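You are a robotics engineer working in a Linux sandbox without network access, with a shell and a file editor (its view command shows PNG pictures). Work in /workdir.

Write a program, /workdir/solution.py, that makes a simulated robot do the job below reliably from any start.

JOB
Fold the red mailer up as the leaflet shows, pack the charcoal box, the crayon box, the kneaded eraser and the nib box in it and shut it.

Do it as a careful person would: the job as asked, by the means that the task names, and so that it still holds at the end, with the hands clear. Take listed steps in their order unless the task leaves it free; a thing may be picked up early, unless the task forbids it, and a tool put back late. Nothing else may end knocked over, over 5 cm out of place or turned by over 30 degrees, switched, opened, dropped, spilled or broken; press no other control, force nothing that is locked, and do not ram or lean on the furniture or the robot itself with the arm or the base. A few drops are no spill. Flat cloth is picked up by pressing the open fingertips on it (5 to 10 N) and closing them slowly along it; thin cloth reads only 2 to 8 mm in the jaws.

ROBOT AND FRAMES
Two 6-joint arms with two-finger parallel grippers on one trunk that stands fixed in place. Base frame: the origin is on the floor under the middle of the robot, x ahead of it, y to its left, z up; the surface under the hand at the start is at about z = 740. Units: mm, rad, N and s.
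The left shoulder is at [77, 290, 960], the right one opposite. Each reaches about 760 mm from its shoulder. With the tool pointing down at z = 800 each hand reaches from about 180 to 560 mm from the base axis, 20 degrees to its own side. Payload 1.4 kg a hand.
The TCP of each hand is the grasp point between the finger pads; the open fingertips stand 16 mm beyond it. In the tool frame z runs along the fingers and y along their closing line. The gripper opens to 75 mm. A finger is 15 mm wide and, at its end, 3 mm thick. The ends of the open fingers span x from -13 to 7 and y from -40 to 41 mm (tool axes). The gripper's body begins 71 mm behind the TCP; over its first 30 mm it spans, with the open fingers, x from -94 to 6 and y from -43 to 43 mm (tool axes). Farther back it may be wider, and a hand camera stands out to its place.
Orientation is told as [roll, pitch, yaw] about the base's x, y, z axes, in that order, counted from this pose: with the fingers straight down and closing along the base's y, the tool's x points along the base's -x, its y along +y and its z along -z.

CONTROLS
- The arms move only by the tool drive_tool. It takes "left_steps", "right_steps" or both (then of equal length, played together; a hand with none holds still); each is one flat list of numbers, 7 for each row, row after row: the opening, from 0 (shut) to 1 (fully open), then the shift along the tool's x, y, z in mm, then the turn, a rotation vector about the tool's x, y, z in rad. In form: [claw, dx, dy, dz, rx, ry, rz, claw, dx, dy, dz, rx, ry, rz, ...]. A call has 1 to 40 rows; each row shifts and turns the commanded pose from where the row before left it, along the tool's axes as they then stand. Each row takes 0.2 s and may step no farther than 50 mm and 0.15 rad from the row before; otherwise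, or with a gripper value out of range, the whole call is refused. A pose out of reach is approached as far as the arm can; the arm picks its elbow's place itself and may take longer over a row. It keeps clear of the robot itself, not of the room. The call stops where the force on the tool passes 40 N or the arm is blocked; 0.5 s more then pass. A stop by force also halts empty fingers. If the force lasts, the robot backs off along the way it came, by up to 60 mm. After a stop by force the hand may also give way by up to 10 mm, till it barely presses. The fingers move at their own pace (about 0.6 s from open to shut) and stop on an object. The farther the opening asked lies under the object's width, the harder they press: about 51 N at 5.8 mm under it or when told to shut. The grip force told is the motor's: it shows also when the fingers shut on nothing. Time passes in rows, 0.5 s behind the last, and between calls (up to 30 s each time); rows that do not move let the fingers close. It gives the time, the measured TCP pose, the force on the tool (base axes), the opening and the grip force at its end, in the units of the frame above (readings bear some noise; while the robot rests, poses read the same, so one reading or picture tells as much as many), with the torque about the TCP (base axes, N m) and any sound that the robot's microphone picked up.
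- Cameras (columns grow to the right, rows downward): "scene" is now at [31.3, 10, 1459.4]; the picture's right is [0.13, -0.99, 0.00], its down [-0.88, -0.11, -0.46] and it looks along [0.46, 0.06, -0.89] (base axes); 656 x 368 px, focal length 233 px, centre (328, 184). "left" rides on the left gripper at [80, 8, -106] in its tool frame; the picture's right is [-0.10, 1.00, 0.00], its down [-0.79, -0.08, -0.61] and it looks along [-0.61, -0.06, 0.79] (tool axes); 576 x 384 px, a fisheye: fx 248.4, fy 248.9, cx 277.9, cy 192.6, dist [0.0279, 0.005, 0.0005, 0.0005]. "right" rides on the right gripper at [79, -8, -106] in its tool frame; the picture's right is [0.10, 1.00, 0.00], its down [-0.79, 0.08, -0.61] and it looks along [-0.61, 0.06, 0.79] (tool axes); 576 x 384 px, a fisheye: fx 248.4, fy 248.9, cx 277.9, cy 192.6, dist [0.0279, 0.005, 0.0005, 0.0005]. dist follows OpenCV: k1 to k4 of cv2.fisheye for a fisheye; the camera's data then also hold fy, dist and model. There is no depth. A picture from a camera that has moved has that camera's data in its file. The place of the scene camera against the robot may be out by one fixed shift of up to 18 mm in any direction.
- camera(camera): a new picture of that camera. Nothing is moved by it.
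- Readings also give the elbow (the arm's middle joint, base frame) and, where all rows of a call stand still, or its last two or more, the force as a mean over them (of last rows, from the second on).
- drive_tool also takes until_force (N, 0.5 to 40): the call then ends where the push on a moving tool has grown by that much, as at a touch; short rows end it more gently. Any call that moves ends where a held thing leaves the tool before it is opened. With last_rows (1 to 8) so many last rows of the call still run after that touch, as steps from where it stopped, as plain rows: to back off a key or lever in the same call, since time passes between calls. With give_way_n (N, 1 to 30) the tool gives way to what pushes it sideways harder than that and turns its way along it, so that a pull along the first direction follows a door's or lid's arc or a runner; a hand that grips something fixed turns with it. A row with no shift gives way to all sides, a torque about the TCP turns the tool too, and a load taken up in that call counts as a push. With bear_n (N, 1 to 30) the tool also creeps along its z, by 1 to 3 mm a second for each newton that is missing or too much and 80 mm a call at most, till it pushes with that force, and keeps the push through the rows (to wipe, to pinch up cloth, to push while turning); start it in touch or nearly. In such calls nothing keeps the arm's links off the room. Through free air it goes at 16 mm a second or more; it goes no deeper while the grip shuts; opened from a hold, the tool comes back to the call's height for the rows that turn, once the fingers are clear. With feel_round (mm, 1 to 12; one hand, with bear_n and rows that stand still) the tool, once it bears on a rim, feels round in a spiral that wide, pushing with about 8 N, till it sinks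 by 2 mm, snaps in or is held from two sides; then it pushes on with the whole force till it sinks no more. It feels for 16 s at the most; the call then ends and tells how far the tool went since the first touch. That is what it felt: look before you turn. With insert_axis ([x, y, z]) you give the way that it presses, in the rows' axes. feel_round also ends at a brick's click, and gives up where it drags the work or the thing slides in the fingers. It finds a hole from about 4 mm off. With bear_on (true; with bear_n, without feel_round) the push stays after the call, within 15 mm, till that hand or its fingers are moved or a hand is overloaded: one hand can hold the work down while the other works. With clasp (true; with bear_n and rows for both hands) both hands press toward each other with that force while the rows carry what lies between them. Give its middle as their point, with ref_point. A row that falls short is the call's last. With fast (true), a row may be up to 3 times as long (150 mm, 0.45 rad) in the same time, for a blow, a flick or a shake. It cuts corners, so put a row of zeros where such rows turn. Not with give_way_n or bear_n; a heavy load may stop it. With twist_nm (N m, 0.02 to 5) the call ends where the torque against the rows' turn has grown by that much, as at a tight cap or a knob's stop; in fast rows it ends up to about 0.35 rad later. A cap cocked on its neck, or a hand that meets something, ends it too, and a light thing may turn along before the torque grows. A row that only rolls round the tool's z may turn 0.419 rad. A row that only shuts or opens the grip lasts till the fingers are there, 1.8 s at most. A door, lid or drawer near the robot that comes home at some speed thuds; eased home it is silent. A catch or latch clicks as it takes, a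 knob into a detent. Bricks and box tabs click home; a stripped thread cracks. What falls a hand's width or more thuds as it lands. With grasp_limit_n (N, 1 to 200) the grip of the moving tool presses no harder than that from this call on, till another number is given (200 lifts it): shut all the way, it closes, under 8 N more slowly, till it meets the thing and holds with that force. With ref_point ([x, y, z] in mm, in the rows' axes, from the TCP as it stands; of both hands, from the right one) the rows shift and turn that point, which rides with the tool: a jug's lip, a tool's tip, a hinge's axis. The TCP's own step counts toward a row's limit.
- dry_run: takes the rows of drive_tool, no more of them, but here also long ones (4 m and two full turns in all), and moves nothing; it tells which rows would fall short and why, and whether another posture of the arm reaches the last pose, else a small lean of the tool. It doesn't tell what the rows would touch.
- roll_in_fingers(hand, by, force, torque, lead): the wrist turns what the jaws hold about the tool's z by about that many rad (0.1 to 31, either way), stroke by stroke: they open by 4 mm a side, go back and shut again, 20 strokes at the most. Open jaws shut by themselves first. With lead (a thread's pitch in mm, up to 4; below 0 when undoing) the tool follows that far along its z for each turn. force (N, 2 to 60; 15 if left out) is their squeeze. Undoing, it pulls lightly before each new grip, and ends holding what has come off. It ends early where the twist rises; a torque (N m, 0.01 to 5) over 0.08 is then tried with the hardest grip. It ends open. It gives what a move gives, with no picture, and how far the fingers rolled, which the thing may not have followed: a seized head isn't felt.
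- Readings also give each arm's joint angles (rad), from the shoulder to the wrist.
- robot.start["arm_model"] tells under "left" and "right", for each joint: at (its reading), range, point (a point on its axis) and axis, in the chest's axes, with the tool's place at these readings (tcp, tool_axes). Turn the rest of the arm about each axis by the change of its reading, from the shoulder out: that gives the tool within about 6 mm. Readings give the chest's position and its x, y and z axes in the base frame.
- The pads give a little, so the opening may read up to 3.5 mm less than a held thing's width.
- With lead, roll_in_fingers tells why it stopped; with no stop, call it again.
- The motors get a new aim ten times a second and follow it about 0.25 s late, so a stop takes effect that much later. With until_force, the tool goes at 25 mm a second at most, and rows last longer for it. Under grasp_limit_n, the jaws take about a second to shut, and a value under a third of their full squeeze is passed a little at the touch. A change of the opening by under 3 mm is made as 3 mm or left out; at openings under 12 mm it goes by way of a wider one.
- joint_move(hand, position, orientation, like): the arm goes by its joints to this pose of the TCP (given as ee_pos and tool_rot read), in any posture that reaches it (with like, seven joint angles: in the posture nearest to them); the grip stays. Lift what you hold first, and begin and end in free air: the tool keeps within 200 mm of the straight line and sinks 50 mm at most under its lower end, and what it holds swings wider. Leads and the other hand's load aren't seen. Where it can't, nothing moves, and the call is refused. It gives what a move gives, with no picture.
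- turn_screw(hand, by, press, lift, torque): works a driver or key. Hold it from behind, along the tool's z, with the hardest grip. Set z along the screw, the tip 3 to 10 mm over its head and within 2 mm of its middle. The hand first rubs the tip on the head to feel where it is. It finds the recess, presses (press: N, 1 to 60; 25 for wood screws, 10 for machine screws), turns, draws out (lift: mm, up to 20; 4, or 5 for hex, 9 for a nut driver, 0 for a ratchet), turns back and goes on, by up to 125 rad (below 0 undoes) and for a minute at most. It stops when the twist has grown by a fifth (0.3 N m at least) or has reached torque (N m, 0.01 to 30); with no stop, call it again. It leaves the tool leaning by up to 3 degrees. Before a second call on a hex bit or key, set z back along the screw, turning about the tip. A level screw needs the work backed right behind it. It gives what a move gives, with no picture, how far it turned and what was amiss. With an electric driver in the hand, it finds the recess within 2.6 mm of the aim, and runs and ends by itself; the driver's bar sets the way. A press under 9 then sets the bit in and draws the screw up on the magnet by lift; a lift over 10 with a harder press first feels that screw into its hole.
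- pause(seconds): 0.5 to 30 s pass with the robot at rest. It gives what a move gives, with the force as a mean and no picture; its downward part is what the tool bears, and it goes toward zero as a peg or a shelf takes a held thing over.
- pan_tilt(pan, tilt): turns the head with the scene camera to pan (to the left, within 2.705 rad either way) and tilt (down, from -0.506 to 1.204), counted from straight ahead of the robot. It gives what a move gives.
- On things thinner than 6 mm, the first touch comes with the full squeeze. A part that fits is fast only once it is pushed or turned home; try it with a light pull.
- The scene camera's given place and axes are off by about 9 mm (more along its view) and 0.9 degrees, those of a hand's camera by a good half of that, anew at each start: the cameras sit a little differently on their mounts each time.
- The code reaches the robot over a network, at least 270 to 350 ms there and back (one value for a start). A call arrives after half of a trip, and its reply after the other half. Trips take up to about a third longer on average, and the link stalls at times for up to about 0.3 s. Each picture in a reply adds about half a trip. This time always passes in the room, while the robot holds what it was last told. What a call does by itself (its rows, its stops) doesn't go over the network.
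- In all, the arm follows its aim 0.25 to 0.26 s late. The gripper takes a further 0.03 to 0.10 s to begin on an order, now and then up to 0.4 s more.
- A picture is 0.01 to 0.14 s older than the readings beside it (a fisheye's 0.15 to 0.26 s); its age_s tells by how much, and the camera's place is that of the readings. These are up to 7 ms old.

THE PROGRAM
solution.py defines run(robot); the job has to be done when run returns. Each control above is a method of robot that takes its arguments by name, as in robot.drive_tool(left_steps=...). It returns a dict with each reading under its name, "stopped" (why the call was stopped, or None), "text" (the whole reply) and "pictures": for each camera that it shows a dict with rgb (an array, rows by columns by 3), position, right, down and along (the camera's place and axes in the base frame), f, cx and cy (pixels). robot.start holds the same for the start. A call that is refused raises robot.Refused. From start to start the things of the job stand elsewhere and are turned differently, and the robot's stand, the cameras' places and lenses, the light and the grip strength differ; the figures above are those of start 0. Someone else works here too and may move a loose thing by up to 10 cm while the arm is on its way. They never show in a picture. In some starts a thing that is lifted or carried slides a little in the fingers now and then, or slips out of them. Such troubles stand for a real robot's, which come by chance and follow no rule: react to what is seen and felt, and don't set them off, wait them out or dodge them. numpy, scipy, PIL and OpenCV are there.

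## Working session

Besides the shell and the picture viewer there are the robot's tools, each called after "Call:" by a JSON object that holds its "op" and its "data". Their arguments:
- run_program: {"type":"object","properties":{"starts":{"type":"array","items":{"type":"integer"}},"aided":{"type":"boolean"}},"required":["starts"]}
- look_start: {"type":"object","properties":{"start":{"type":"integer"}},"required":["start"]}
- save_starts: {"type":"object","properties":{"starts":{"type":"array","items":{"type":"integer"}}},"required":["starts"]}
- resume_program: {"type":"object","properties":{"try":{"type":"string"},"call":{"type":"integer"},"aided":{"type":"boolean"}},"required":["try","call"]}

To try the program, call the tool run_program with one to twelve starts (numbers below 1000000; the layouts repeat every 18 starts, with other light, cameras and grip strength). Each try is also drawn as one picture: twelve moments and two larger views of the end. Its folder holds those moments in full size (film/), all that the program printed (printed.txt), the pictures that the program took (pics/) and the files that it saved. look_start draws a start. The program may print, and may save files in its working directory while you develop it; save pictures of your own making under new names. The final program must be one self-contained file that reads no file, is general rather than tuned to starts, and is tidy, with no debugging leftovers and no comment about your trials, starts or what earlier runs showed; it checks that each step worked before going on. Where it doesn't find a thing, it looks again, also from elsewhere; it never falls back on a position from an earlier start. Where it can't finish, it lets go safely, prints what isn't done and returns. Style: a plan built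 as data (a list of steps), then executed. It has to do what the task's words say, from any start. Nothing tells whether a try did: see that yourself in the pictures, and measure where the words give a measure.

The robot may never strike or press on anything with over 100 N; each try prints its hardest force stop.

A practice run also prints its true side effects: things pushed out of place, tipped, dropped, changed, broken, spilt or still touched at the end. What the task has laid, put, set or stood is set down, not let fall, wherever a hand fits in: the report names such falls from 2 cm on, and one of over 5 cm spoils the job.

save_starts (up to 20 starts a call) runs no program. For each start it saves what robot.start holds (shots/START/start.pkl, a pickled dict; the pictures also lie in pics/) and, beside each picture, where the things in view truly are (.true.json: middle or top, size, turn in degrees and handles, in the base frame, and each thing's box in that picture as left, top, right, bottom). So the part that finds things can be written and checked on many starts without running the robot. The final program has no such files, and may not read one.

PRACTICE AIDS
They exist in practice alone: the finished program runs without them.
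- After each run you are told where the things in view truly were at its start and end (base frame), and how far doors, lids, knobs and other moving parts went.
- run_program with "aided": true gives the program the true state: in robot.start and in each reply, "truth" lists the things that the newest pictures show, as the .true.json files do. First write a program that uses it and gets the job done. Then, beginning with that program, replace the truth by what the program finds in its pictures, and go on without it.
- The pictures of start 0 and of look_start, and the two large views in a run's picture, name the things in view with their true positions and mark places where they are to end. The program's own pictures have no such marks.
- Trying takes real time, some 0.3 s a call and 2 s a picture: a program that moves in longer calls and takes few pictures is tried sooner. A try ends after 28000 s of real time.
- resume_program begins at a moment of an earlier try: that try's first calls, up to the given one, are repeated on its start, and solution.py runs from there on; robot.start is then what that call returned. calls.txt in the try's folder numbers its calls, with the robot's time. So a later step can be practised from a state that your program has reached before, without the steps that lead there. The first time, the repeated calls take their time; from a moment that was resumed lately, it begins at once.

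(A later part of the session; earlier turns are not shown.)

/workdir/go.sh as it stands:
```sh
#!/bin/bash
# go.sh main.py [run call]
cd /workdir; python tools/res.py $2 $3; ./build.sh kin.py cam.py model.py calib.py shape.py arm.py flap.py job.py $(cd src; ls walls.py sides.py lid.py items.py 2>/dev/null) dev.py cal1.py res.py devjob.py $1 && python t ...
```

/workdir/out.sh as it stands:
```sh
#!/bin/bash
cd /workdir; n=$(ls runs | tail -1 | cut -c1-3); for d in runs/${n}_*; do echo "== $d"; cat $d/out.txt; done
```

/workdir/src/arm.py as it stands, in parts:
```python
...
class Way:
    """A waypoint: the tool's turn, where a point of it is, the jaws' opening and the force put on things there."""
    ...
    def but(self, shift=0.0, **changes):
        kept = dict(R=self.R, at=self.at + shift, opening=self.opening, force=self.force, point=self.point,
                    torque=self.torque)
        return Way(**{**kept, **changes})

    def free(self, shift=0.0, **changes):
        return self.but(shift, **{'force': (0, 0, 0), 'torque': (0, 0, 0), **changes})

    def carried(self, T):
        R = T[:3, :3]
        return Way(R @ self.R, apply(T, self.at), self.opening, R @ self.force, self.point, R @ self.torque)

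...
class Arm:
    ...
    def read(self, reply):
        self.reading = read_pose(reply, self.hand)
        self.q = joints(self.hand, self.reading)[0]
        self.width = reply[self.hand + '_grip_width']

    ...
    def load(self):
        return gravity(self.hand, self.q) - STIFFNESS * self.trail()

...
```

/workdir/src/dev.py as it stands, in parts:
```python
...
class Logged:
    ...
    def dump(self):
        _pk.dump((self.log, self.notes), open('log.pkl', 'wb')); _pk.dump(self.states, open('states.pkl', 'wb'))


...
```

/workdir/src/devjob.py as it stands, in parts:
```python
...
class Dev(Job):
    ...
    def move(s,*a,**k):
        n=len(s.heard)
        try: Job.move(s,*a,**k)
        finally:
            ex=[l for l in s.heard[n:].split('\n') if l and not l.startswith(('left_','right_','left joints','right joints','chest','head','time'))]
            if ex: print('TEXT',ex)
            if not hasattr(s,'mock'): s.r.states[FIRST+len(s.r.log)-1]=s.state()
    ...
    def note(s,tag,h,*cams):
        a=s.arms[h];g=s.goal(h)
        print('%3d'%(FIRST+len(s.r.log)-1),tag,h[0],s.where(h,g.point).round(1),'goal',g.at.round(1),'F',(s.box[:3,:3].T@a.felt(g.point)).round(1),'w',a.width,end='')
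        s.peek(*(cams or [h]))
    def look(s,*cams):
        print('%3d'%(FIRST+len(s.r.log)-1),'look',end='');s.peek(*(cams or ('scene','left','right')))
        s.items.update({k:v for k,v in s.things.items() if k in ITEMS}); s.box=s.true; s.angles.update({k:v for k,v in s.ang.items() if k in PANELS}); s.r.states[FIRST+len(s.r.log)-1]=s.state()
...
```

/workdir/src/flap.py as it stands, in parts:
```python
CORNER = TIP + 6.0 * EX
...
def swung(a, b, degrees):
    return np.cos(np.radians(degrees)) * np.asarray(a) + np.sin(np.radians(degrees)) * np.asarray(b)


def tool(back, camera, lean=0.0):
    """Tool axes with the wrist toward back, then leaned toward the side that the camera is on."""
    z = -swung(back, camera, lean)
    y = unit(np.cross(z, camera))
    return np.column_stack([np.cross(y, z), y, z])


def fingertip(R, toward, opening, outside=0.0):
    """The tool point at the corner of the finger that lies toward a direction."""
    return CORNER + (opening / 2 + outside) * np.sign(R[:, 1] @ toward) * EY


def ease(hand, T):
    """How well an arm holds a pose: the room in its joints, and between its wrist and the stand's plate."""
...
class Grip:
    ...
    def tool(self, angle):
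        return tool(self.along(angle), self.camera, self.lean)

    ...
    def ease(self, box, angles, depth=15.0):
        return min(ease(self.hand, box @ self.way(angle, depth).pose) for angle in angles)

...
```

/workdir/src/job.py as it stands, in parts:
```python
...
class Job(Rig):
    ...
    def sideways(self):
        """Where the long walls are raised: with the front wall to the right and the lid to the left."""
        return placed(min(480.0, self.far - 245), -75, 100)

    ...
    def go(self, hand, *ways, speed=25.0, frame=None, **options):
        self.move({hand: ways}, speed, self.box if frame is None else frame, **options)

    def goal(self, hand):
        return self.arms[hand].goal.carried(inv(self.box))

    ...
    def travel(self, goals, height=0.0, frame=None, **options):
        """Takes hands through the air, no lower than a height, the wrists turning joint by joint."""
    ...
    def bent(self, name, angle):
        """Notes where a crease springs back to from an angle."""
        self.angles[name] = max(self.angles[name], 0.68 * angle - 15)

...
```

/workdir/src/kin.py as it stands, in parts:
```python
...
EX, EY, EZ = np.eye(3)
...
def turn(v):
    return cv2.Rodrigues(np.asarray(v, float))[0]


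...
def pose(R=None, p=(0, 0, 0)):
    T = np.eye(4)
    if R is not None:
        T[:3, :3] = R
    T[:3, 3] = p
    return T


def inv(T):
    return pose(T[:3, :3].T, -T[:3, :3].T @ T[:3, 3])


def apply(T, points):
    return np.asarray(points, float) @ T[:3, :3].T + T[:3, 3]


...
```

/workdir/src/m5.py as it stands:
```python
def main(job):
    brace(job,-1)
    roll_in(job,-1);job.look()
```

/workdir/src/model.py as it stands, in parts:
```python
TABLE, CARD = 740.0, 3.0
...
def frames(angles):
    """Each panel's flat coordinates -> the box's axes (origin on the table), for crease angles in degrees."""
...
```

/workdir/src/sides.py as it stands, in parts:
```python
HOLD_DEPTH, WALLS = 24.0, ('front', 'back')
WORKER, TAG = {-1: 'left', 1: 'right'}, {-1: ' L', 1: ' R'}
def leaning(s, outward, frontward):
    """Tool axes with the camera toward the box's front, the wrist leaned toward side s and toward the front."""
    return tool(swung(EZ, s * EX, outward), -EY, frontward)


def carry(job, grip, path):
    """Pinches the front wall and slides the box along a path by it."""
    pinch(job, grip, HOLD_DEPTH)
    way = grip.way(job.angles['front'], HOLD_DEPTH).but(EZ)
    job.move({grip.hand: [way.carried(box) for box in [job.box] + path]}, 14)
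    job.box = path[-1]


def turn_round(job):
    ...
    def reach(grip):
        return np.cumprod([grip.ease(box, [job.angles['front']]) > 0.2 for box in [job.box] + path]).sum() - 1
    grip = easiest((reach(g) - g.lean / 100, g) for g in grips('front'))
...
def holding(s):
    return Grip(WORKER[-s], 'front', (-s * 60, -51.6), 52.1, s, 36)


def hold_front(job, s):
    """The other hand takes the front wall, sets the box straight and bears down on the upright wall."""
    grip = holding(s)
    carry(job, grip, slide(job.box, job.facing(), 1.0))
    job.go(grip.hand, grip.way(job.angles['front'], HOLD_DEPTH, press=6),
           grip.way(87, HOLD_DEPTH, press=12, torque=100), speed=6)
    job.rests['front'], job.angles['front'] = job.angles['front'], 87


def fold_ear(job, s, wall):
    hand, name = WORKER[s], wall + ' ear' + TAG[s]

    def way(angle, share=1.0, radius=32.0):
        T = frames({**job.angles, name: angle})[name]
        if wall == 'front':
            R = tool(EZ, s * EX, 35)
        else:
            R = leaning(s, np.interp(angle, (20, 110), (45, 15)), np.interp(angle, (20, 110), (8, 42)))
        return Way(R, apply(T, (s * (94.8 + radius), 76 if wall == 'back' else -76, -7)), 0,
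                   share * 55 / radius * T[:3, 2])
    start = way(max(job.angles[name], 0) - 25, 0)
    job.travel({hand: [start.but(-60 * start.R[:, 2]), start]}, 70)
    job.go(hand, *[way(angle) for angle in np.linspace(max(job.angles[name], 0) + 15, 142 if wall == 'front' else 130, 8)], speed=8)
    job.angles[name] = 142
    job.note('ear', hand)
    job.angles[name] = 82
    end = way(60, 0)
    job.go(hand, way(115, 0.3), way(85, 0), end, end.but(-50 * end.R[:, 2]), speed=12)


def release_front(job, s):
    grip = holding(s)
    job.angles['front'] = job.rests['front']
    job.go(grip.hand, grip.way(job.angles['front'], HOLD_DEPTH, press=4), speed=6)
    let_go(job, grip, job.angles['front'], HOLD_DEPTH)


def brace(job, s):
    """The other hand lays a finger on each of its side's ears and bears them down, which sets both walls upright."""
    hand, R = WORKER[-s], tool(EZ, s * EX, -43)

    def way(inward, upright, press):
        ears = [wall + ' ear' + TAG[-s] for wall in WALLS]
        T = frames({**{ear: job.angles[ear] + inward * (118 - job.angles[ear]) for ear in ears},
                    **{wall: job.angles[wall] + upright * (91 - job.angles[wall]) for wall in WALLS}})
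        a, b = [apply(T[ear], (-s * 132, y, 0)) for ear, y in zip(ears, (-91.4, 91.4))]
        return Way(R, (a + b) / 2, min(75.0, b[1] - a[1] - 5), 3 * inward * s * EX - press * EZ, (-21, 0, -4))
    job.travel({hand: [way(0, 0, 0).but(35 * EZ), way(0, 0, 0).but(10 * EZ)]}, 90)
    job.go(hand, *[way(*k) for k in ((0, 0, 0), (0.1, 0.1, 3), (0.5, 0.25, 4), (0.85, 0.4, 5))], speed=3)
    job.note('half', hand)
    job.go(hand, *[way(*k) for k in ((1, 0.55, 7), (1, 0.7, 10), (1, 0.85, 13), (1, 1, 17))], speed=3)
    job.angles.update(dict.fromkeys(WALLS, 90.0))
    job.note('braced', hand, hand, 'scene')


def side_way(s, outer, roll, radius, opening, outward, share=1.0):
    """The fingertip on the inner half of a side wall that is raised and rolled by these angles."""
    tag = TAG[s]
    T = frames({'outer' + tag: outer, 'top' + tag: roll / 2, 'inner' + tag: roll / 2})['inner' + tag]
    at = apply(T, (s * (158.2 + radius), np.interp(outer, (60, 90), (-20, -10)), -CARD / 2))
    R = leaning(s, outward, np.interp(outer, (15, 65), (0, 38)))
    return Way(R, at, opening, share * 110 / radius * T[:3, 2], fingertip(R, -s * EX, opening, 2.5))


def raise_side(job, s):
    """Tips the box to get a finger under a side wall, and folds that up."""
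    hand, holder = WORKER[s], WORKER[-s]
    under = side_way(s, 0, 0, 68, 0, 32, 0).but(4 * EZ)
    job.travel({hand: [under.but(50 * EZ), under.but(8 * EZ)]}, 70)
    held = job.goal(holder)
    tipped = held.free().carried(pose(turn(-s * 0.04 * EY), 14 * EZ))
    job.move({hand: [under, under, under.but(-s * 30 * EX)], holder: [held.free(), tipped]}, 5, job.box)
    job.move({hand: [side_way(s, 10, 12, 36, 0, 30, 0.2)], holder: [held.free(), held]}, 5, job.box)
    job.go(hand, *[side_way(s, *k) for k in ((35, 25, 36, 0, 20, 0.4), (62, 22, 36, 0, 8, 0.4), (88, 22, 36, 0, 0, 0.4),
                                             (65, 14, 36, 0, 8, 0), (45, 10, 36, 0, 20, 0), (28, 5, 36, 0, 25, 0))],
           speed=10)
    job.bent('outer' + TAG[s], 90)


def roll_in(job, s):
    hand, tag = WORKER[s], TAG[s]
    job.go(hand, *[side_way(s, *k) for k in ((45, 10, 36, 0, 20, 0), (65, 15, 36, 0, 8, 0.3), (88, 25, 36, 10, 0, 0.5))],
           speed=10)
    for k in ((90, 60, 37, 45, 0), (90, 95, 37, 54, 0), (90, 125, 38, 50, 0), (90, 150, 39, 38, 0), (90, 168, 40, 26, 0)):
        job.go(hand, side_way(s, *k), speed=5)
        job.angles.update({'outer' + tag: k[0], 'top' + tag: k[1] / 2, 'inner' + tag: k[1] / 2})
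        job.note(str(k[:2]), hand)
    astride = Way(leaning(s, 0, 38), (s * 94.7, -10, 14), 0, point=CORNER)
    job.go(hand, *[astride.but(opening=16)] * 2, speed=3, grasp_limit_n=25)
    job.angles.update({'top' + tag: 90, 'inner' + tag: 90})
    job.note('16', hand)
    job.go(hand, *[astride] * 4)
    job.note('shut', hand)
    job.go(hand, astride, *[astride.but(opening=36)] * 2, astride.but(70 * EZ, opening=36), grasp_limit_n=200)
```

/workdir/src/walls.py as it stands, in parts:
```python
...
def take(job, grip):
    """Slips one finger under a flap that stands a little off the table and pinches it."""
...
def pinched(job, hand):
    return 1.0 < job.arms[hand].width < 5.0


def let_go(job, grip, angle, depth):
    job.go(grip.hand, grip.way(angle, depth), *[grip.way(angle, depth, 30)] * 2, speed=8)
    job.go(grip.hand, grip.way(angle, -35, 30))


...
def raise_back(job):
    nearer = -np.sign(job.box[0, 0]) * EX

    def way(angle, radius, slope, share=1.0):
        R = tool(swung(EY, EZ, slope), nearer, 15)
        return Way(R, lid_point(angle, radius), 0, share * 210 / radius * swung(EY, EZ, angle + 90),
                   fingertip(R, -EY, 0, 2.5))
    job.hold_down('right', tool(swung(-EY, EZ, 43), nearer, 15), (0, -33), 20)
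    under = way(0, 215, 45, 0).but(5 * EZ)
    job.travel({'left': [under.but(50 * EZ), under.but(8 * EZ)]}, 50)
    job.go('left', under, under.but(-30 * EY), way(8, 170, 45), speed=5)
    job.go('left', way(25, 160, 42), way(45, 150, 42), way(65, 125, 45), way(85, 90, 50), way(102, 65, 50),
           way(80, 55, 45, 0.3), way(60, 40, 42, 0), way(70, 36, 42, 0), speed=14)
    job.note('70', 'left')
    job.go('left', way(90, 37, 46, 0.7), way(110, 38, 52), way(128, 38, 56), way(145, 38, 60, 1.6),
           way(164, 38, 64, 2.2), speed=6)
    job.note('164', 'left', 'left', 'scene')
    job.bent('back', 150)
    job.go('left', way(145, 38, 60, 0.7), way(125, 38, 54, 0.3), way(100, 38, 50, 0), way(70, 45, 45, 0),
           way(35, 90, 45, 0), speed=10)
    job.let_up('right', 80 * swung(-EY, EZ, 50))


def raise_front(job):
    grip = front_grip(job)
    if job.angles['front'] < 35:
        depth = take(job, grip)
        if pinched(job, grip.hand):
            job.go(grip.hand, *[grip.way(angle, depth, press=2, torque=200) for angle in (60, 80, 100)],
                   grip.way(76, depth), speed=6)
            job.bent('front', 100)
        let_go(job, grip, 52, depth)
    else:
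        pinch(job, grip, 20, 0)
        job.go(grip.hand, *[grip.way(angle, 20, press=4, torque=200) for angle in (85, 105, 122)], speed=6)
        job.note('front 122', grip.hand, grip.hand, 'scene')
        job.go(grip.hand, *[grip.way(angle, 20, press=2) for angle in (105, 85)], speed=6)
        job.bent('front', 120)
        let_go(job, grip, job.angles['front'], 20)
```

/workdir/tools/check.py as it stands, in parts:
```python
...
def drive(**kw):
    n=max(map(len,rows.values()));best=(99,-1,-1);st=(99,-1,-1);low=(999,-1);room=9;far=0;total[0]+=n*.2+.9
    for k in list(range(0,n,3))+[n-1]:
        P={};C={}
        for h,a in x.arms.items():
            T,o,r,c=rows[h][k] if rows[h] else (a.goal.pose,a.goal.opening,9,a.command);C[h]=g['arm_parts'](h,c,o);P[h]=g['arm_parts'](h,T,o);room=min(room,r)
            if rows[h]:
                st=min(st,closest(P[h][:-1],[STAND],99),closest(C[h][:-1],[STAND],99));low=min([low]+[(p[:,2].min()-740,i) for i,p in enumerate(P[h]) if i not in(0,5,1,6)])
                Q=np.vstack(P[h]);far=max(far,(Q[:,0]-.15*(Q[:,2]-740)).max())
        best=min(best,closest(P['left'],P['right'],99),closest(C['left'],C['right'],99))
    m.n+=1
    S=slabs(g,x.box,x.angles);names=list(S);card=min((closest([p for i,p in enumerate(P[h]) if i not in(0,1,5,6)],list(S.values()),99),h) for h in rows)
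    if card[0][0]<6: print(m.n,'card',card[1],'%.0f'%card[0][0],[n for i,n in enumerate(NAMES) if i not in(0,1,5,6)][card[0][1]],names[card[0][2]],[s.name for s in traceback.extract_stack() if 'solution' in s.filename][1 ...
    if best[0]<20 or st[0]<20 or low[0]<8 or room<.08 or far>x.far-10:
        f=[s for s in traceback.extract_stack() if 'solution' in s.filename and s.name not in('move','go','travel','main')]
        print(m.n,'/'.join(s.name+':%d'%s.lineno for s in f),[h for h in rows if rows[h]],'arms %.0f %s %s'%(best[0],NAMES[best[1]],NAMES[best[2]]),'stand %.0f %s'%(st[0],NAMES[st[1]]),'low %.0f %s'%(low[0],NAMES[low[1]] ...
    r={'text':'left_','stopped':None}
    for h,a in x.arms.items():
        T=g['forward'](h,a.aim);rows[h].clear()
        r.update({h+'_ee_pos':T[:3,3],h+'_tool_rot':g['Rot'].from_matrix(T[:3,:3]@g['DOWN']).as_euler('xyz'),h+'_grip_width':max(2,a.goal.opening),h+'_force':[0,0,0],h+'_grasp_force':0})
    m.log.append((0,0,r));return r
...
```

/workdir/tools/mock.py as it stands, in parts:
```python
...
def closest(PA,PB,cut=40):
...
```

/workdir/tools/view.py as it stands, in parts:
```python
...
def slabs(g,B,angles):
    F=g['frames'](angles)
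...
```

```bash
cd /workdir && cp src/sides.py /tmp/sides_brace.py && python - <<'E'
s=open('src/sides.py').read()
a=s.index("def brace(");b=s.index("def side_way(")
s=s[:a]+s[b:]
s=s.replace("share * 110 / radius * T[:3, 2], fingertip","share * 110 / radius * (T[:3, 2] + s * T[:3, 0] * (roll > 110)), fingertip")
s=s.replace("(90, 125, 38, 50, 0), (90, 150, 39, 38, 0), (90, 168, 40, 26, 0)","(90, 125, 37, 50, 0), (90, 150, 37, 38, 0), (90, 168, 37, 26, 0)")
s=s.replace("Way(leaning(s, 0, 38), (s * 94.7, -10, 14), 0, point=CORNER)","Way(leaning(s, 0, 38), (s * 94.7, -10, 16), 0, -3 * EZ, CORNER)")
s=s.replace("job.go(hand, astride, *[astride.but(opening=36)] * 2, astride.but(70 * EZ, opening=36)","job.go(hand, astride.free(), *[astride.free(opening=36)] * 2, astride.free([0, -25, 60], opening=36)")
s=s.replace("142 if wall == 'front' else 130","130 if wall == 'front' else 128")
s=s.replace("way = grip.way(job.angles['front'], HOLD_DEPTH).but(EZ)","way = grip.way(CARRY_ANGLE, HOLD_DEPTH).but(EZ)").replace("grip.ease(box, [job.angles['front']])","grip.ease(box, [job.angles['front'], CARRY_ANGLE])")
s=s.replace("HOLD_DEPTH, WALLS = 24.0, ('front', 'back')","HOLD_DEPTH, CARRY_ANGLE = 24.0, 72.0").replace("grip.way(job.angles['front'], HOLD_DEPTH, press=6)","grip.way(CARRY_ANGLE, HOLD_DEPTH, press=6)")
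s=s.replace("grip.way(87, HOLD","grip.way(89, HOLD")
open('src/sides.py','w').write(s)
s=open('src/walls.py').read()
s=s.replace("    job.note('70', 'left')\n","").replace("    job.note('164', 'left', 'left', 'scene')\n    job.bent('back', 150)","    job.robot.pause(seconds=12)\n    job.note('164', 'left')\n    job.bent('back', 146)")
s=s.replace("way(60, 40, 42, 0), way(70, 36, 42, 0)","way(45, 50, 42, 0), way(70, 34, 42, 0)").replace("way(90, 37, 46, 0.7), way(110, 38, 52), way(128, 38, 56), way(145, 38, 60, 1.6)","way(90, 36, 46, 0.7), way(110, 38, 52), way(128, 38, 56), way(145, 38, 60, 1.6)")
a=s.index("    if job.angles['front'] < 35:")
s=s[:a]+'''    depth = take(job, grip)
    if pinched(job, grip.hand):
        job.go(grip.hand, *[grip.way(angle, depth, press=2, torque=200) for angle in (60, 80, 97)], speed=6)
        job.robot.pause(seconds=4)
        job.note('97', grip.hand, grip.hand, 'scene')
        job.go(grip.hand, grip.way(76, depth), speed=6)
        job.bent('front', 100)
    let_go(job, grip, 52, depth)
'''
open('src/walls.py','w').write(s)
open('src/m5.py','w').write('''def main(job):
    if hasattr(job,'mock'): job.box=job.sideways();job.angles.update(front=17,tuck=15)
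    else:
        for h,a in job.arms.items(): job.r.joint_move(hand=h,position=list(job.r.start[h+'_ee_pos']),orientation=list(job.r.start[h+'_tool_rot']))
    job.look('scene','left')
    raise_back(job);job.look('scene','right')
    raise_front(job);job.look('scene','right')
    turn_round(job);job.look()
    hold_front(job,1);job.look('left','scene')
    for w in ('front','back'): fold_ear(job,1,w);job.look('right')
    raise_side(job,1);job.look('scene','right');roll_in(job,1);job.look()
''')
E
./go.sh m5.py
```

```text
18 card right 0 f-2 wing L turn_round
38 card right 0 f+2 inner R roll_in
41 card right 1 f+2 inner R roll_in
42 card right 1 f+2 inner R roll_in
43 card right 0 f+2 top R roll_in
ok 44 calls 144 s
```

Call:
{"op": "resume_program", "data": {"try": "034_start1", "call": 61, "aided": true}}

```text
start 1: the program ran to its end; ended at 335 s after 78 calls; force stops 0; side effects: kit box front is still touched; picture: runs/042_start1/film.png
truly, at the start (base frame, mm): red mailer middle [377.0, 3.0, 741.0], turned -87.0 degrees; charcoal box middle [542.0, 316.0, 748.0], turned -117.0 degrees; red mailer inside top [381.0, 3.0, 743.0], turned -87.0 degrees; crayon box middle [357.0, -305.0, 748.0], turned -44.0 degrees; kneaded eraser middle [378.0, 283.0, 748.0], turned 107.0 degrees; nib box middle [585.0, -254.0, 748.0], turned 97.0 degrees; red mailer right front ear middle [306.0, -118.0, 741.0], turned to -0.0 degrees (shut 90.0, open 0.0); red mailer left front ear middle [295.0, 117.0, 741.0], turned to -0.0 degrees (shut 90.0, open 0.0); red mailer left wall top middle [370.0, 158.0, 741.0], turned to -0.0 degrees (shut 90.0, open 0.0); red mailer left inner wall middle [368.0, 187.0, 741.0], turned to 0.0 degrees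 (shut 90.0, open 0.0); red mailer left outer wall middle [371.0, 128.0, 741.0], turned to -0.0 degrees (shut 90.0, open 0.0); red mailer right outer wall middle [383.0, -122.0, 741.0], turned to -0.0 degrees (shut 90.0, open 0.0); red mailer right wall top middle [384.0, -152.0, 741.0], turned to -0.0 degrees (shut 90.0, open 0.0); red mailer right inner wall middle [386.0, -180.0, 741.0], turned to 0.0 degrees (shut 90.0, open 0.0); red mailer front wall middle [299.0, -1.0, 741.0], turned to 0.0 degrees (shut 90.0, open 0.0); red mailer left back ear middle [448.0, 124.0, 741.0], turned to 0.0 degrees (shut 90.0, open 0.0)
truly, at the end (base frame, mm): red mailer middle [448.0, 1.0, 741.0], turned -89.0 degrees; charcoal box middle [542.0, 316.0, 748.0], turned -117.0 degrees; red mailer inside top [452.0, 1.0, 743.0], turned -89.0 degrees; crayon box middle [347.0, -384.0, 748.0], turned 0.0 degrees; kneaded eraser middle [375.0, 294.0, 748.0], turned 179.0 degrees; nib box middle [546.0, -372.0, 748.0], turned 30.0 degrees; red mailer left front ear middle [395.0, 118.0, 767.0], turned to 0.0 degrees (shut 90.0, open 0.0); red mailer right front ear middle [419.0, -100.0, 767.0], turned to 74.7 degrees (shut 90.0, open 0.0); red mailer front wall middle [396.0, 1.0, 768.0], turned to 88.5 degrees (shut 90.0, open 0.0); red mailer left outer wall middle [447.0, 126.0, 742.0], turned to 0.9 degrees (shut 90.0, open 0.0); red mailer right outer wall middle [450.0, -124.0, 743.0], turned to 2.5 degrees (shut 90.0, open 0.0); red mailer right back ear middle [496.0, -110.0, 770.0], turned to 40.6 degrees (shut 90.0, open 0.0); red mailer right wall top middle [450.0, -153.0, 745.0], turned to 23.2 degrees (shut 90.0, open 0.0); red mailer left wall top middle [446.0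, 156.0, 742.0], turned to -0.1 degrees (shut 90.0, open 0.0); red mailer right lid wing middle [526.0, -101.0, 843.0], turned to 29.5 degrees (shut 90.0, open 0.0); red mailer right inner wall middle [450.0, -179.0, 758.0], turned to -1.1 degrees (shut 90.0, open 0.0)
truly, parts that move: red mailer right front ear turns from 90 (shut) to 0 (open) degrees: -0 at the start, -0 to 142.4 on the way, 74.7 at the end; red mailer left front ear turns from 90 (shut) to 0 (open) degrees: -0 at the start, -0 to -0 on the way, 0 at the end; red mailer left wall top turns from 90 (shut) to 0 (open) degrees: -0 at the start, -0.1 to -0 on the way, -0.1 at the end; red mailer left inner wall turns from 90 (shut) to 0 (open) degrees: 0 at the start, 0 to 0 on the way, -0 at the end; red mailer left outer wall turns from 90 (shut) to 0 (open) degrees: -0 at the start, -0 to 1.8 on the way, 0.9 at the end; red mailer right outer wall turns from 90 (shut) to 0 (open) degrees: -0 at the start, -0 to 9.2 on the way, 2.5 at the end; red mailer right wall top turns from 90 (shut) to 0 (open) degrees: -0 at the start, -0.2 to 23.2 on the way, 23.2 at the end; red mailer right inner wall turns from 90 (shut) to 0 (open) degrees: 0 at the start, -1.1 to 7.4 on the way, -1.1 at the end
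```

```bash
cd /workdir && ./out.sh; python tools/mont.py last 4 0.6 -12:
```

```text
== runs/042_start1
  2 look  | box [128.  91.  92.] z 1.0 tilt 0 {'tuck': 17.3}
 11 164 l [-1.2 29.  21.6] goal [ 0.  15.5 13.4] F [  1.3  -8.3 -16.8] w 0.0  | box [0. 0. 0.] z 0.0 tilt 0 {'tuck': 15.5, 'lid': -5.6, 'back': 139.1, 'back ear L': -9.2, 'back ear R': -9.2, 'front': 17.7}
 14 look  | box [ 1. -0.  0.] z 0.0 tilt 0 {'lid': -0.8, 'back': 79.2, 'back ear L': -1.1, 'back ear R': -1.1}
 20 97 r [-38.3 -46.2  34. ] goal [-40.  -47.8  32.2] F [-0.  -1.  -2.1] w 2.6  | box [2. 3. 1.] z 0.0 tilt 0 {'back': 77.2, 'front': 96.0}
 25 look  | box [2. 1. 0.] z 0.0 tilt 0 {'front': 53.2}
 34 look  | box [ 2. -2. -0.] z 0.0 tilt 0 {}
 41 look  | box [-0. -1.  1.] z 0.0 tilt 0 {'front': 88.7}
 45 ear r [ 79.9 -30.7  24.7] goal [ 79.6 -23.1  26.6] F [-1.5 -0.2 -1.6] w 0.0  | box [-1.  1. -0.] z 0.0 tilt 0 {'front ear R': 142.4}
 47 look  | box [-1.  1. -0.] z 0.0 tilt 0 {'front ear R': 74.7}
 50 ear r [98.9 29.8 26.7] goal [80.6 28.6 32.1] F [-3.2 -0.4  1.2] w 0.0  | box [-9.  6.  4.] z 0.0 tilt 0 {'wing R': 61.8, 'back ear R': 81.0}
 52 look  | box [-9.  5.  3.] z 0.0 tilt 0 {'wing R': 29.5, 'back ear R': 40.7}
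 57 look  | box [ 1. -1. -2.] z 0.0 tilt 0 {'outer R': 2.5, 'top R': 23.2}
 61 (90, 60) r [ 59.6 -19.9  69.5] goal [ 63.4 -10.   80.4] F [ 0.  -0.3  0.5] w 45.1  | box [ 0.  0. -0.] z 0.0 tilt 0 {}
 63 (90, 95) r [ 66.2 -24.8  40.2] goal [ 56.  -10.   57.5] F [ 0.3 -0.2  0.8] w 54.0  | box [ 1. -0. -0.] z 0.0 tilt 0 {}
 65 (90, 125) r [ 65.2 -27.2  21.1] goal [ 60.8 -10.   37.7] F [-0.3 -0.1 -0.6] w 50.0  | box [ 1. -0. -0.] z 0.0 tilt 0 {}
 67 (90, 150) r [ 75.9 -23.   17.7] goal [ 71.6 -10.   25. ] F [ 0.7  2.3 -5.7] w 37.7  | box [ 1. -0. -0.] z 0.0 tilt 0 {}
 69 (90, 168) r [ 92.9 -16.6  10.1] goal [ 82.1 -10.   19.4] F [ 1.7 -0.6 -1. ] w 25.9  | box [ 1. -0. -0.] z 0.0 tilt 0 {}
 71 16 r [100.  -14.9   7.1] goal [ 94.7 -10.   16. ] F [-0.2 -1.3  0.9] w 15.5  | box [ 1. -0. -0.] z 0.0 tilt 0 {'front ear R': 76.8}
 73 shut r [ 95.7 -15.8   7.5] goal [ 94.7 -10.   16. ] F [ 0.3 -1.   0.4] w 2.2  | box [ 2. -1. -0.] z 0.0 tilt 0 {'back': 71.1, 'front ear R': 90.8}
 75 look  | box [ 2. -1. -0.] z 0.0 tilt 0 {'front ear R': 74.7}
12
```

```bash
cd /workdir && python tools/mont.py last 4 0.65 -15:-11
```

```text
4
```

View /workdir/pics/t.png

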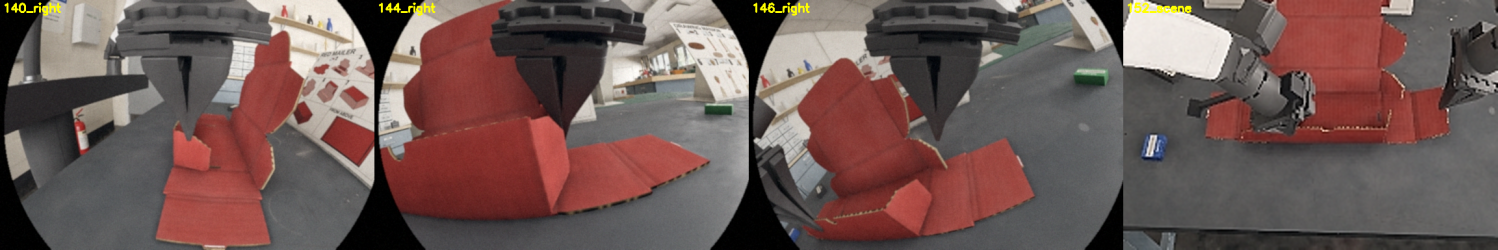

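```bash
cd /workdir && python - <<'E'
s=open('src/sides.py').read()
a=s.index("def fold_ear(");b=s.index("def release_front(")
s=s[:a]+'''def fold_ear(job, s, wall):
    hand, name = WORKER[s], wall + ' ear' + TAG[s]

    def way(angle, share=1.0, radius=31.0):
        T = frames({**job.angles, name: angle})[name]
        R = tool(swung(EZ, -EY, np.interp(angle, (20, 110), (4, 20)) * (wall == 'back')), -s * EX, -30)
        return Way(R, apply(T, (s * (94.8 + radius), 74 if wall == 'back' else -74, -4)), 0,
                   share * 55 / radius * T[:3, 2], CORNER)
    start = way(job.angles[name] - 22, 0)
    job.travel({hand: [start.but([s * 25, 0, 45]), start]}, 70)
    job.go(hand, *[way(angle) for angle in np.linspace(job.angles[name] + 15, 130, 8)], *[way(130)] * 6, speed=8)
    job.angles[name] = 130
    job.note('ear', hand)
    job.angles[name] = 70
    job.go(hand, way(105, 0.3), way(80, 0), way(55, 0), way(55, 0).but([s * 25, 0, 45]), speed=12)


'''+s[b:]
a=s.index("def side_way(");b=s.index("    for k in ((90, 60")
s=s[:a]+'''def side_way(s, outer, roll, radius, opening, outward, share=1.0):
    """The finger on the inner half of a side wall that is raised and rolled by these angles."""
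    tag = TAG[s]
    T = frames({'outer' + tag: outer, 'top' + tag: roll / 2, 'inner' + tag: roll / 2})['inner' + tag]
    at = apply(T, (s * (158.2 + radius), np.interp(outer, (60, 90), (-20, -10)), -CARD / 2))
    R = leaning(s, outward, np.interp(outer, (25, 70), (0, 38)))
    point = fingertip(R, -s * EX, opening, 2.5) if radius < 50 else fingertip(R, -s * EX, opening, 4.5) - 18 * EZ
    return Way(R, at, opening, share * 110 / radius * (T[:3, 2] + s * T[:3, 0] * (roll > 110)), point)


def raise_side(job, s):
    """Tips the box to get a finger under a side wall, and folds that up."""
    hand, holder = WORKER[s], WORKER[-s]
    under = side_way(s, 6, 7, 50, 0, 45, 0)
    job.travel({hand: [under.but([s * 32, 0, 50]), under.but([s * 32, 0, 8])]}, 70)
    held, crease = job.goal(holder), pose(None, -s * 98.2 * EX)
    tipped = held.free().carried(crease @ pose(turn(-s * 0.125 * EY)) @ inv(crease))
    job.move({hand: [under.but(s * 32 * EX)] * 3 + [under], holder: [held.free(), tipped]}, 5, job.box)
    job.note('under', hand)
    job.move({hand: [side_way(s, 14, 14, 50, 0, 45, 0.3)], holder: [held.free(), held]}, 5, job.box)
    job.note('down', hand)
    job.go(hand, *[side_way(s, *k) for k in ((30, 20, 50, 0, 45, 0.5), (47, 22, 34, 0, 35, 0.4), (66, 22, 35, 0, 15, 0.4),
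                                             (88, 24, 36, 10, 0, 0.5))], speed=9)
    job.angles['outer' + TAG[s]] = 90
    job.note('up', hand)


def roll_in(job, s):
    hand, tag = WORKER[s], TAG[s]
'''+s[b:]
open('src/sides.py','w').write(s)
s=open('src/walls.py').read()
a=s.index("way(45, 50, 42, 0), way(70, 34");b=s.index("    job.robot.pause(seconds=12)")
s=s[:a]+'''way(45, 55, 42, 0), way(70, 45, 42, 0), speed=14)
    job.go('left', way(90, 45, 46, 0.7), way(110, 45, 52), way(128, 45, 56), way(145, 44, 60, 2),
           way(164, 42, 64, 2.8), speed=6)
'''+s[b:]
s=s.replace("way(145, 38, 60, 0.7), way(125, 38, 54, 0.3), way(100, 38, 50, 0)","way(145, 44, 60, 0.7), way(125, 44, 54, 0.3), way(100, 44, 50, 0)")
open('src/walls.py','w').write(s)
s=open('tools/check.py').read()
a=s.index("    S=slabs(");b=s.index("    if card[0][0]")
s=s[:a]+s[b:]
s=s.replace("    for k in list(range(0,n,3))","    S=slabs(g,x.box,x.angles);names=list(S);card=((99,0,0),'')\n    for k in list(range(0,n,3))")
s=s.replace("        best=min(best,closest(P['left']","        card=min([card]+[(closest([p for i,p in enumerate(P[h]) if i not in(0,1,5,6)],list(S.values()),99),h+' row %d/%d'%(k,n)) for h in rows])\n        best=min(best,closest(P['left']").replace("card[0][0]<6","card[0][0]<(5 if card[0][1] in(0,3) else 14)")
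open('tools/check.py','w').write(s)
E
./go.sh m5.py
```

```text
2 card right row 3/11 5 body front raise_back
3 card right row 0/16 8 body front raise_back
4 card right row 0/14 8 body front raise_back
5 card right row 0/26 8 body front raise_back
6 card right row 0/15 8 body front raise_back
7 card left row 6/17 0 f-2 lid raise_back
8 card right row 0/12 8 body front raise_back
18 card right row 21/26 0 f-2 wing L turn_round
37 card right row 4/5 0 f+2 inner R roll_in
40 card right row 1/2 1 f+2 inner R roll_in
41 card right row 2/3 0 f-2 front ear R roll_in
42 card right row 0/4 0 f+2 top R roll_in
43 card right row 0/7 0 f+2 top R roll_in
ok 43 calls 141 s
```

Call:
{"op": "resume_program", "data": {"try": "034_start1", "call": 61, "aided": true}}

```text
start 1: the program ran to its end; ended at 333 s after 80 calls; force stops 0; side effects: kit box front is still touched; picture: runs/043_start1/film.png
truly, at the start (base frame, mm): red mailer middle [377.0, 3.0, 741.0], turned -87.0 degrees; charcoal box middle [542.0, 316.0, 748.0], turned -117.0 degrees; red mailer inside top [381.0, 3.0, 743.0], turned -87.0 degrees; crayon box middle [357.0, -305.0, 748.0], turned -44.0 degrees; kneaded eraser middle [378.0, 283.0, 748.0], turned 107.0 degrees; nib box middle [585.0, -254.0, 748.0], turned 97.0 degrees; red mailer right front ear middle [306.0, -118.0, 741.0], turned to -0.0 degrees (shut 90.0, open 0.0); red mailer left front ear middle [295.0, 117.0, 741.0], turned to -0.0 degrees (shut 90.0, open 0.0); red mailer left wall top middle [370.0, 158.0, 741.0], turned to -0.0 degrees (shut 90.0, open 0.0); red mailer left inner wall middle [368.0, 187.0, 741.0], turned to 0.0 degrees (shut 90.0, open 0.0); red mailer left outer wall middle [371.0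, 128.0, 741.0], turned to -0.0 degrees (shut 90.0, open 0.0); red mailer right outer wall middle [383.0, -122.0, 741.0], turned to -0.0 degrees (shut 90.0, open 0.0); red mailer right wall top middle [384.0, -152.0, 741.0], turned to -0.0 degrees (shut 90.0, open 0.0); red mailer right inner wall middle [386.0, -180.0, 741.0], turned to 0.0 degrees (shut 90.0, open 0.0); red mailer front wall middle [299.0, -1.0, 741.0], turned to 0.0 degrees (shut 90.0, open 0.0); red mailer left back ear middle [448.0, 124.0, 741.0], turned to 0.0 degrees (shut 90.0, open 0.0)
truly, at the end (base frame, mm): red mailer middle [446.0, -9.0, 741.0], turned -91.0 degrees; charcoal box middle [542.0, 316.0, 748.0], turned -117.0 degrees; red mailer inside top [450.0, -9.0, 743.0], turned -91.0 degrees; crayon box middle [347.0, -384.0, 748.0], turned 0.0 degrees; kneaded eraser middle [375.0, 294.0, 748.0], turned 179.0 degrees; nib box middle [546.0, -372.0, 748.0], turned 30.0 degrees; red mailer left front ear middle [395.0, 109.0, 767.0], turned to 0.1 degrees (shut 90.0, open 0.0); red mailer right front ear middle [413.0, -109.0, 767.0], turned to 74.6 degrees (shut 90.0, open 0.0); red mailer front wall middle [393.0, -8.0, 768.0], turned to 88.0 degrees (shut 90.0, open 0.0); red mailer left outer wall middle [448.0, 116.0, 742.0], turned to 0.9 degrees (shut 90.0, open 0.0); red mailer right back ear middle [482.0, -111.0, 771.0], turned to 72.1 degrees (shut 90.0, open 0.0); red mailer right outer wall middle [444.0, -133.0, 745.0], turned to 6.6 degrees (shut 90.0, open 0.0); red mailer right wall top middle [443.0, -163.0, 749.0], turned to 24.5 degrees (shut 90.0, open 0.0); red mailer left wall top middle [448.0, 146.0, 742.0], turned to 1.3 degrees (shut 90.0, open 0.0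); red mailer right inner wall middle [443.0, -188.0, 764.0], turned to -0.8 degrees (shut 90.0, open 0.0); red mailer right lid wing middle [524.0, -116.0, 841.0], turned to 0.0 degrees (shut 90.0, open 0.0)
truly, parts that move: red mailer right front ear turns from 90 (shut) to 0 (open) degrees: -0 at the start, -0 to 136.4 on the way, 74.6 at the end; red mailer left front ear turns from 90 (shut) to 0 (open) degrees: -0 at the start, -0 to 0.1 on the way, 0.1 at the end; red mailer left wall top turns from 90 (shut) to 0 (open) degrees: -0 at the start, -0 to 2.8 on the way, 1.3 at the end; red mailer left inner wall turns from 90 (shut) to 0 (open) degrees: 0 at the start, 0 to 0 on the way, 0 at the end; red mailer left outer wall turns from 90 (shut) to 0 (open) degrees: -0 at the start, -0 to 3 on the way, 0.9 at the end; red mailer right outer wall turns from 90 (shut) to 0 (open) degrees: -0 at the start, -0 to 14.4 on the way, 6.6 at the end; red mailer right wall top turns from 90 (shut) to 0 (open) degrees: -0 at the start, -0.1 to 24.5 on the way, 24.5 at the end; red mailer right inner wall turns from 90 (shut) to 0 (open) degrees: 0 at the start, -0.9 to 6.9 on the way, -0.8 at the end
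```

```bash
cd /workdir && ./out.sh | sed 's/ z 0.0 tilt 0//'; python tools/mont.py last 4 0.6 -12:
```

```text
== runs/043_start1
  2 look  | box [128.  91.  92.] z 1.0 tilt 0 {'tuck': 17.3}
 11 164 l [-0.3 18.9 27.1] goal [ 0.  11.6 14.5] F [  1.2  -8.  -18.7] w 0.0  | box [0. 0. 0.] {'tuck': 10.8, 'lid': -13.1, 'back': 145.1, 'back ear L': -24.8, 'back ear R': -24.8, 'front': 17.7}
 14 look  | box [ 1. -0. -1.] {'tuck': 13.7, 'lid': -1.5, 'back': 83.6, 'back ear L': -11.2, 'back ear R': -11.2}
 20 97 r [-37.1 -46.2  33.5] goal [-40.  -47.8  32.2] F [-0.6 -0.9 -1.1] w 2.6  | box [3. 3. 1.] z 1.0 tilt 0 {'back': 81.4, 'front': 95.9}
 25 look  | box [ 3.  1. -0.] {'front': 53.1}
 34 look  | box [ 2. -3. -0.] {'front': 54.7}
 41 look  | box [-0. -0.  1.] {'front': 88.7}
 45 ear r [ 76.4 -29.7  22.9] goal [ 77.9 -25.8  24.5] F [-0.9 -0.6  0.2] w 0.0  | box [ 0.  0. -0.] {'front ear R': 136.4}
 47 look  | box [ 0.  0. -0.] {'front ear R': 74.6}
 50 ear r [76.4 34.5 31.3] goal [77.9 29.2 27.8] F [-1.8  1.4 -1.2] w 0.0  | box [ 0.  0. -0.] {'back': 74.3, 'back ear R': 132.4}
 52 look  | box [ 0.  0. -0.] {'back ear R': 72.1}
 55 under r [209.2 -18.5  17.7] goal [206.9 -20.   18. ] F [-1.6  0.1 -1.3] w 0.0  | box [ 0.  2. -1.] z 15.0 tilt 6 {'top L': 2.8, 'outer L': 3.0}
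 57 down r [201.7 -22.2  37.2] goal [201. -20.  39.] F [-1.3  0.6 -0.2] w 0.0  | box [ 2.  1. -1.] z 1.0 tilt 0 {'outer L': 0.9, 'inner R': 6.9, 'top R': 7.9, 'outer R': 14.4}
 59 up r [ 79.  -10.3  94.9] goal [ 86.7 -10.7  95.3] F [ 0.1 -0.6  1.2] w 10.0  | box [ 1.  1. -1.] {'top R': 24.5, 'outer R': 6.5}
 60 look  | box [ 2.  1. -1.] {}
 63 (90, 60) r [ 60.1 -20.2  70.2] goal [ 63.4 -10.   80.4] F [ 0.1 -0.2  0.4] w 45.1  | box [ 0.  0. -0.] {'inner R': -0.9}
 65 (90, 95) r [ 67.4 -23.4  41.8] goal [ 56.  -10.   57.5] F [-0.2  0.4 -0.5] w 54.0  | box [ 0.  0. -0.] {}
 67 (90, 125) r [ 67.4 -26.1  21.3] goal [ 60.8 -10.   37.7] F [-0.3  0.3 -0.8] w 50.0  | box [ 0.  0. -0.] {}
 69 (90, 150) r [ 76.1 -22.8  17.9] goal [ 71.6 -10.   25. ] F [ 0.6  2.7 -6.1] w 37.7  | box [ 0.  0. -0.] {}
 71 (90, 168) r [ 95.5 -16.5   9.5] goal [ 82.1 -10.   19.4] F [ 1.5 -0.5 -0.5] w 25.9  | box [ 0.  0. -0.] {}
 73 16 r [100.  -15.    7.1] goal [ 94.7 -10.   16. ] F [-0.1 -1.2  1.5] w 16.3  | box [ 0.  0. -0.] {}
 75 shut r [ 94.9 -15.5   7.1] goal [ 94.7 -10.   16. ] F [ 0.7 -1.3  1.9] w 2.2  | box [ 1.  0. -0.] {'front ear R': 90.3}
 77 look  | box [ 1.  0. -0.] {'front ear R': 74.6}
12
```

```bash
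cd /workdir && python - <<'E'
s=open('src/sides.py').read()
a=s.index("def fold_ear(");b=s.index("def release_front(")
s=s[:a]+'''def fold_ear(job, s, wall):
    hand, name, back = WORKER[s], wall + ' ear' + TAG[s], wall == 'back'

    def way(angle, share=1.0, radius=31.0):
        t = back * np.interp(angle, (20, 100), (0, 1))
        T = frames({**job.angles, name: angle, 'back': (1 - t) * job.angles['back'] + t * 90})[name]
        return Way(tool(swung(EZ, -EY, 4 * back + 20 * t), -s * EX, -30),
                   apply(T, (s * (94.8 + radius), 75 if back else -75, -4)), 0,
                   share * (55 / radius * T[:3, 2] - 1.5 * t * EZ), CORNER)
    start = way(job.angles[name] - 22, 0)
    job.travel({hand: [start.but([s * 25, 0, 45]), start]}, 70)
    job.go(hand, *[way(angle) for angle in np.linspace(job.angles[name] + 15, 143, 8)], *[way(143)] * 12, speed=8)
    job.angles[name] = 143
    job.note('ear', hand)
    job.angles[name] = 82
    job.go(hand, way(115, 0.5), way(90, 0.1), way(60, 0), way(60, 0).but([s * 25, 0, 45]), speed=10)


'''+s[b:]
s=s.replace("grip.way(89, HOLD","grip.way(83, HOLD").replace("job.angles['front'], 87","job.angles['front'], 83")
s=s.replace("    hand, tag = WORKER[s], TAG[s]\n","    hand, tag = WORKER[s], TAG[s]\n    job.go(WORKER[-s], holding(s).way(88, HOLD_DEPTH, press=12, torque=100))\n")
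s=s.replace("    job.note('under', hand)\n","").replace("    job.note('down', hand)\n","")
open('src/sides.py','w').write(s)
open('src/m5.py','w').write('''def main(job):
    hold_front(job,1);job.look('left','scene')
    for w in ('front','back'): fold_ear(job,1,w);job.look('right')
    raise_side(job,1);job.look('scene','right');roll_in(job,1);job.look()
''')
E
python - <<'E'
import pickle
f='/workdir/runs/043_start1/states.pkl';S=pickle.load(open(f,'rb'));pickle.dump({k+61:v for k,v in S.items()},open(f,'wb'))
E
./go.sh m5.py 43 98 | grep -v roll_in
```

```text
ok 23 calls 70 s
```

Call:
{"op": "resume_program", "data": {"try": "043_start1", "call": 98, "aided": true}}

```text
start 1: the program ran to its end; ended at 336 s after 42 calls; force stops 0; side effects: kit box front is still touched; picture: runs/044_start1/film.png
truly, at the start (base frame, mm): red mailer middle [377.0, 3.0, 741.0], turned -87.0 degrees; charcoal box middle [542.0, 316.0, 748.0], turned -117.0 degrees; red mailer inside top [381.0, 3.0, 743.0], turned -87.0 degrees; crayon box middle [357.0, -305.0, 748.0], turned -44.0 degrees; kneaded eraser middle [378.0, 283.0, 748.0], turned 107.0 degrees; nib box middle [585.0, -254.0, 748.0], turned 97.0 degrees; red mailer right front ear middle [306.0, -118.0, 741.0], turned to -0.0 degrees (shut 90.0, open 0.0); red mailer left front ear middle [295.0, 117.0, 741.0], turned to -0.0 degrees (shut 90.0, open 0.0); red mailer left wall top middle [370.0, 158.0, 741.0], turned to -0.0 degrees (shut 90.0, open 0.0); red mailer left inner wall middle [368.0, 187.0, 741.0], turned to 0.0 degrees (shut 90.0, open 0.0); red mailer left outer wall middle [371.0, 128.0, 741.0], turned to -0.0 degrees (shut 90.0, open 0.0); red mailer right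 outer wall middle [383.0, -122.0, 741.0], turned to -0.0 degrees (shut 90.0, open 0.0); red mailer right wall top middle [384.0, -152.0, 741.0], turned to -0.0 degrees (shut 90.0, open 0.0); red mailer right inner wall middle [386.0, -180.0, 741.0], turned to 0.0 degrees (shut 90.0, open 0.0); red mailer front wall middle [299.0, -1.0, 741.0], turned to 0.0 degrees (shut 90.0, open 0.0); red mailer left back ear middle [448.0, 124.0, 741.0], turned to 0.0 degrees (shut 90.0, open 0.0)
truly, at the end (base frame, mm): red mailer middle [447.0, -9.0, 741.0], turned -91.0 degrees; charcoal box middle [542.0, 316.0, 748.0], turned -117.0 degrees; red mailer inside top [451.0, -9.0, 743.0], turned -91.0 degrees; crayon box middle [347.0, -384.0, 748.0], turned 0.0 degrees; kneaded eraser middle [375.0, 294.0, 748.0], turned 179.0 degrees; nib box middle [546.0, -372.0, 748.0], turned 30.0 degrees; red mailer right inner wall middle [445.0, -117.0, 801.0], turned to 63.3 degrees (shut 90.0, open 0.0); red mailer left front ear middle [396.0, 109.0, 767.0], turned to 0.1 degrees (shut 90.0, open 0.0); red mailer right front ear middle [415.0, -105.0, 767.0], turned to 84.9 degrees (shut 90.0, open 0.0); red mailer front wall middle [394.0, -8.0, 768.0], turned to 87.7 degrees (shut 90.0, open 0.0); red mailer right wall top middle [445.0, -140.0, 786.0], turned to 39.4 degrees (shut 90.0, open 0.0); red mailer right outer wall middle [445.0, -124.0, 762.0], turned to 51.1 degrees (shut 90.0, open 0.0); red mailer left outer wall middle [448.0, 116.0, 742.0], turned to 0.9 degrees (shut 90.0, open 0.0); red mailer right back ear middle [479.0, -108.0, 770.0], turned to 79.1 degrees (shut 90.0, open 0.0); red mailer right lid wing middle [514.0, -116.0, 844.0], turned to 0.0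 degrees (shut 90.0, open 0.0); red mailer left wall top middle [449.0, 146.0, 742.0], turned to 1.3 degrees (shut 90.0, open 0.0)
truly, parts that move: red mailer right front ear turns from 90 (shut) to 0 (open) degrees: -0 at the start, -0 to 149.8 on the way, 84.9 at the end; red mailer left front ear turns from 90 (shut) to 0 (open) degrees: -0 at the start, -0 to 0.1 on the way, 0.1 at the end; red mailer left wall top turns from 90 (shut) to 0 (open) degrees: -0 at the start, -0 to 3.4 on the way, 1.3 at the end; red mailer left inner wall turns from 90 (shut) to 0 (open) degrees: 0 at the start, 0 to 0 on the way, 0 at the end; red mailer left outer wall turns from 90 (shut) to 0 (open) degrees: -0 at the start, -0 to 2.8 on the way, 0.9 at the end; red mailer right outer wall turns from 90 (shut) to 0 (open) degrees: -0 at the start, -0 to 90.5 on the way, 51.1 at the end; red mailer right wall top turns from 90 (shut) to 0 (open) degrees: -0 at the start, -0.1 to 74.5 on the way, 39.4 at the end; red mailer right inner wall turns from 90 (shut) to 0 (open) degrees: 0 at the start, 0 to 112.8 on the way, 63.3 at the end
```

```bash
cd /workdir && sed -i 's#cat $d/out.txt#sed "s/ z 0.0 tilt 0//" $d/out.txt#' out.sh; ./out.sh; python tools/mont.py last 4 0.6 -8:
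```

```text
== runs/044_start1
102 look  | box [-0. -2.  1.] {'front': 83.1}
106 ear r [ 74.1 -37.3  24.9] goal [ 72.4 -32.7  27.4] F [-2.  -0.8 -1.4] w 0.0  | box [ 0.  0. -0.] {'front ear R': 149.8}
108 look  | box [ 0.  0. -0.] {'front ear R': 84.9}
111 ear r [76.3 30.6 19. ] goal [72.4 29.7 24.9] F [-1.4  1.  -0.8] w 0.0  | box [ 1.  0. -0.] {'back ear R': 133.8}
113 look  | box [ 1.  0. -0.] {'back ear R': 75.2}
118 up r [ 88.7 -14.6  91.5] goal [ 86.7 -10.7  95.3] F [-1.2  0.2  0.7] w 10.0  | box [ 1.  4. -1.] {'back ear R': 90.1, 'front ear R': 90.1, 'inner R': 8.2, 'top R': 10.3, 'outer R': 90.5}
119 look  | box [ 1.  4. -1.] {}
123 (90, 60) r [ 63.6 -13.9  77.4] goal [ 63.4 -10.   80.4] F [-1.4  0.7 -2.6] w 44.8  | box [ 0.  0. -0.] {'front': 87.5, 'inner R': 16.8, 'top R': 44.4}
125 (90, 95) r [ 57.2 -12.8  54.1] goal [ 56.  -10.   57.5] F [ 0.5  0.  -2.3] w 53.6  | box [ 0.  0. -0.] {'inner R': 30.5, 'top R': 69.6}
127 (90, 125) r [ 53.8 -16.6  31.8] goal [ 60.8 -10.   37.7] F [ 0.8 -0.5 -1.6] w 50.0  | box [ 0.  0. -0.] {'back ear R': 88.7, 'inner R': 55.1, 'top R': 74.5, 'outer R': 87.2}
129 (90, 150) r [ 70.6 -15.9  18.4] goal [ 71.6 -10.   25. ] F [ 2.1 -0.3 -1.9] w 38.1  | box [ 0.  0. -0.] {'inner R': 85.7, 'top R': 70.5}
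131 (90, 168) r [ 79.  -16.7  14. ] goal [ 82.1 -10.   19.4] F [ 3.3  0.1 -2.2] w 26.3  | box [ 1.  0. -0.] {'inner R': 100.2, 'top R': 68.5}
133 16 r [ 93.1 -16.8   8.8] goal [ 94.7 -10.   16. ] F [ 0.8 -0.4  0.2] w 14.1  | box [ 1.  0. -0.] {'inner R': 105.5, 'top R': 66.7}
135 shut r [ 95.4 -16.3   8.7] goal [ 94.7 -10.   16. ] F [ 0.4 -0.5 -0.2] w 8.9  | box [ 1.  0. -0.] {'inner R': 112.8}
137 look  | box [ 1.  0. -0.] {'back ear R': 79.1, 'front ear R': 84.9, 'inner R': 63.3, 'top R': 39.4, 'outer R': 51.1}
8
```

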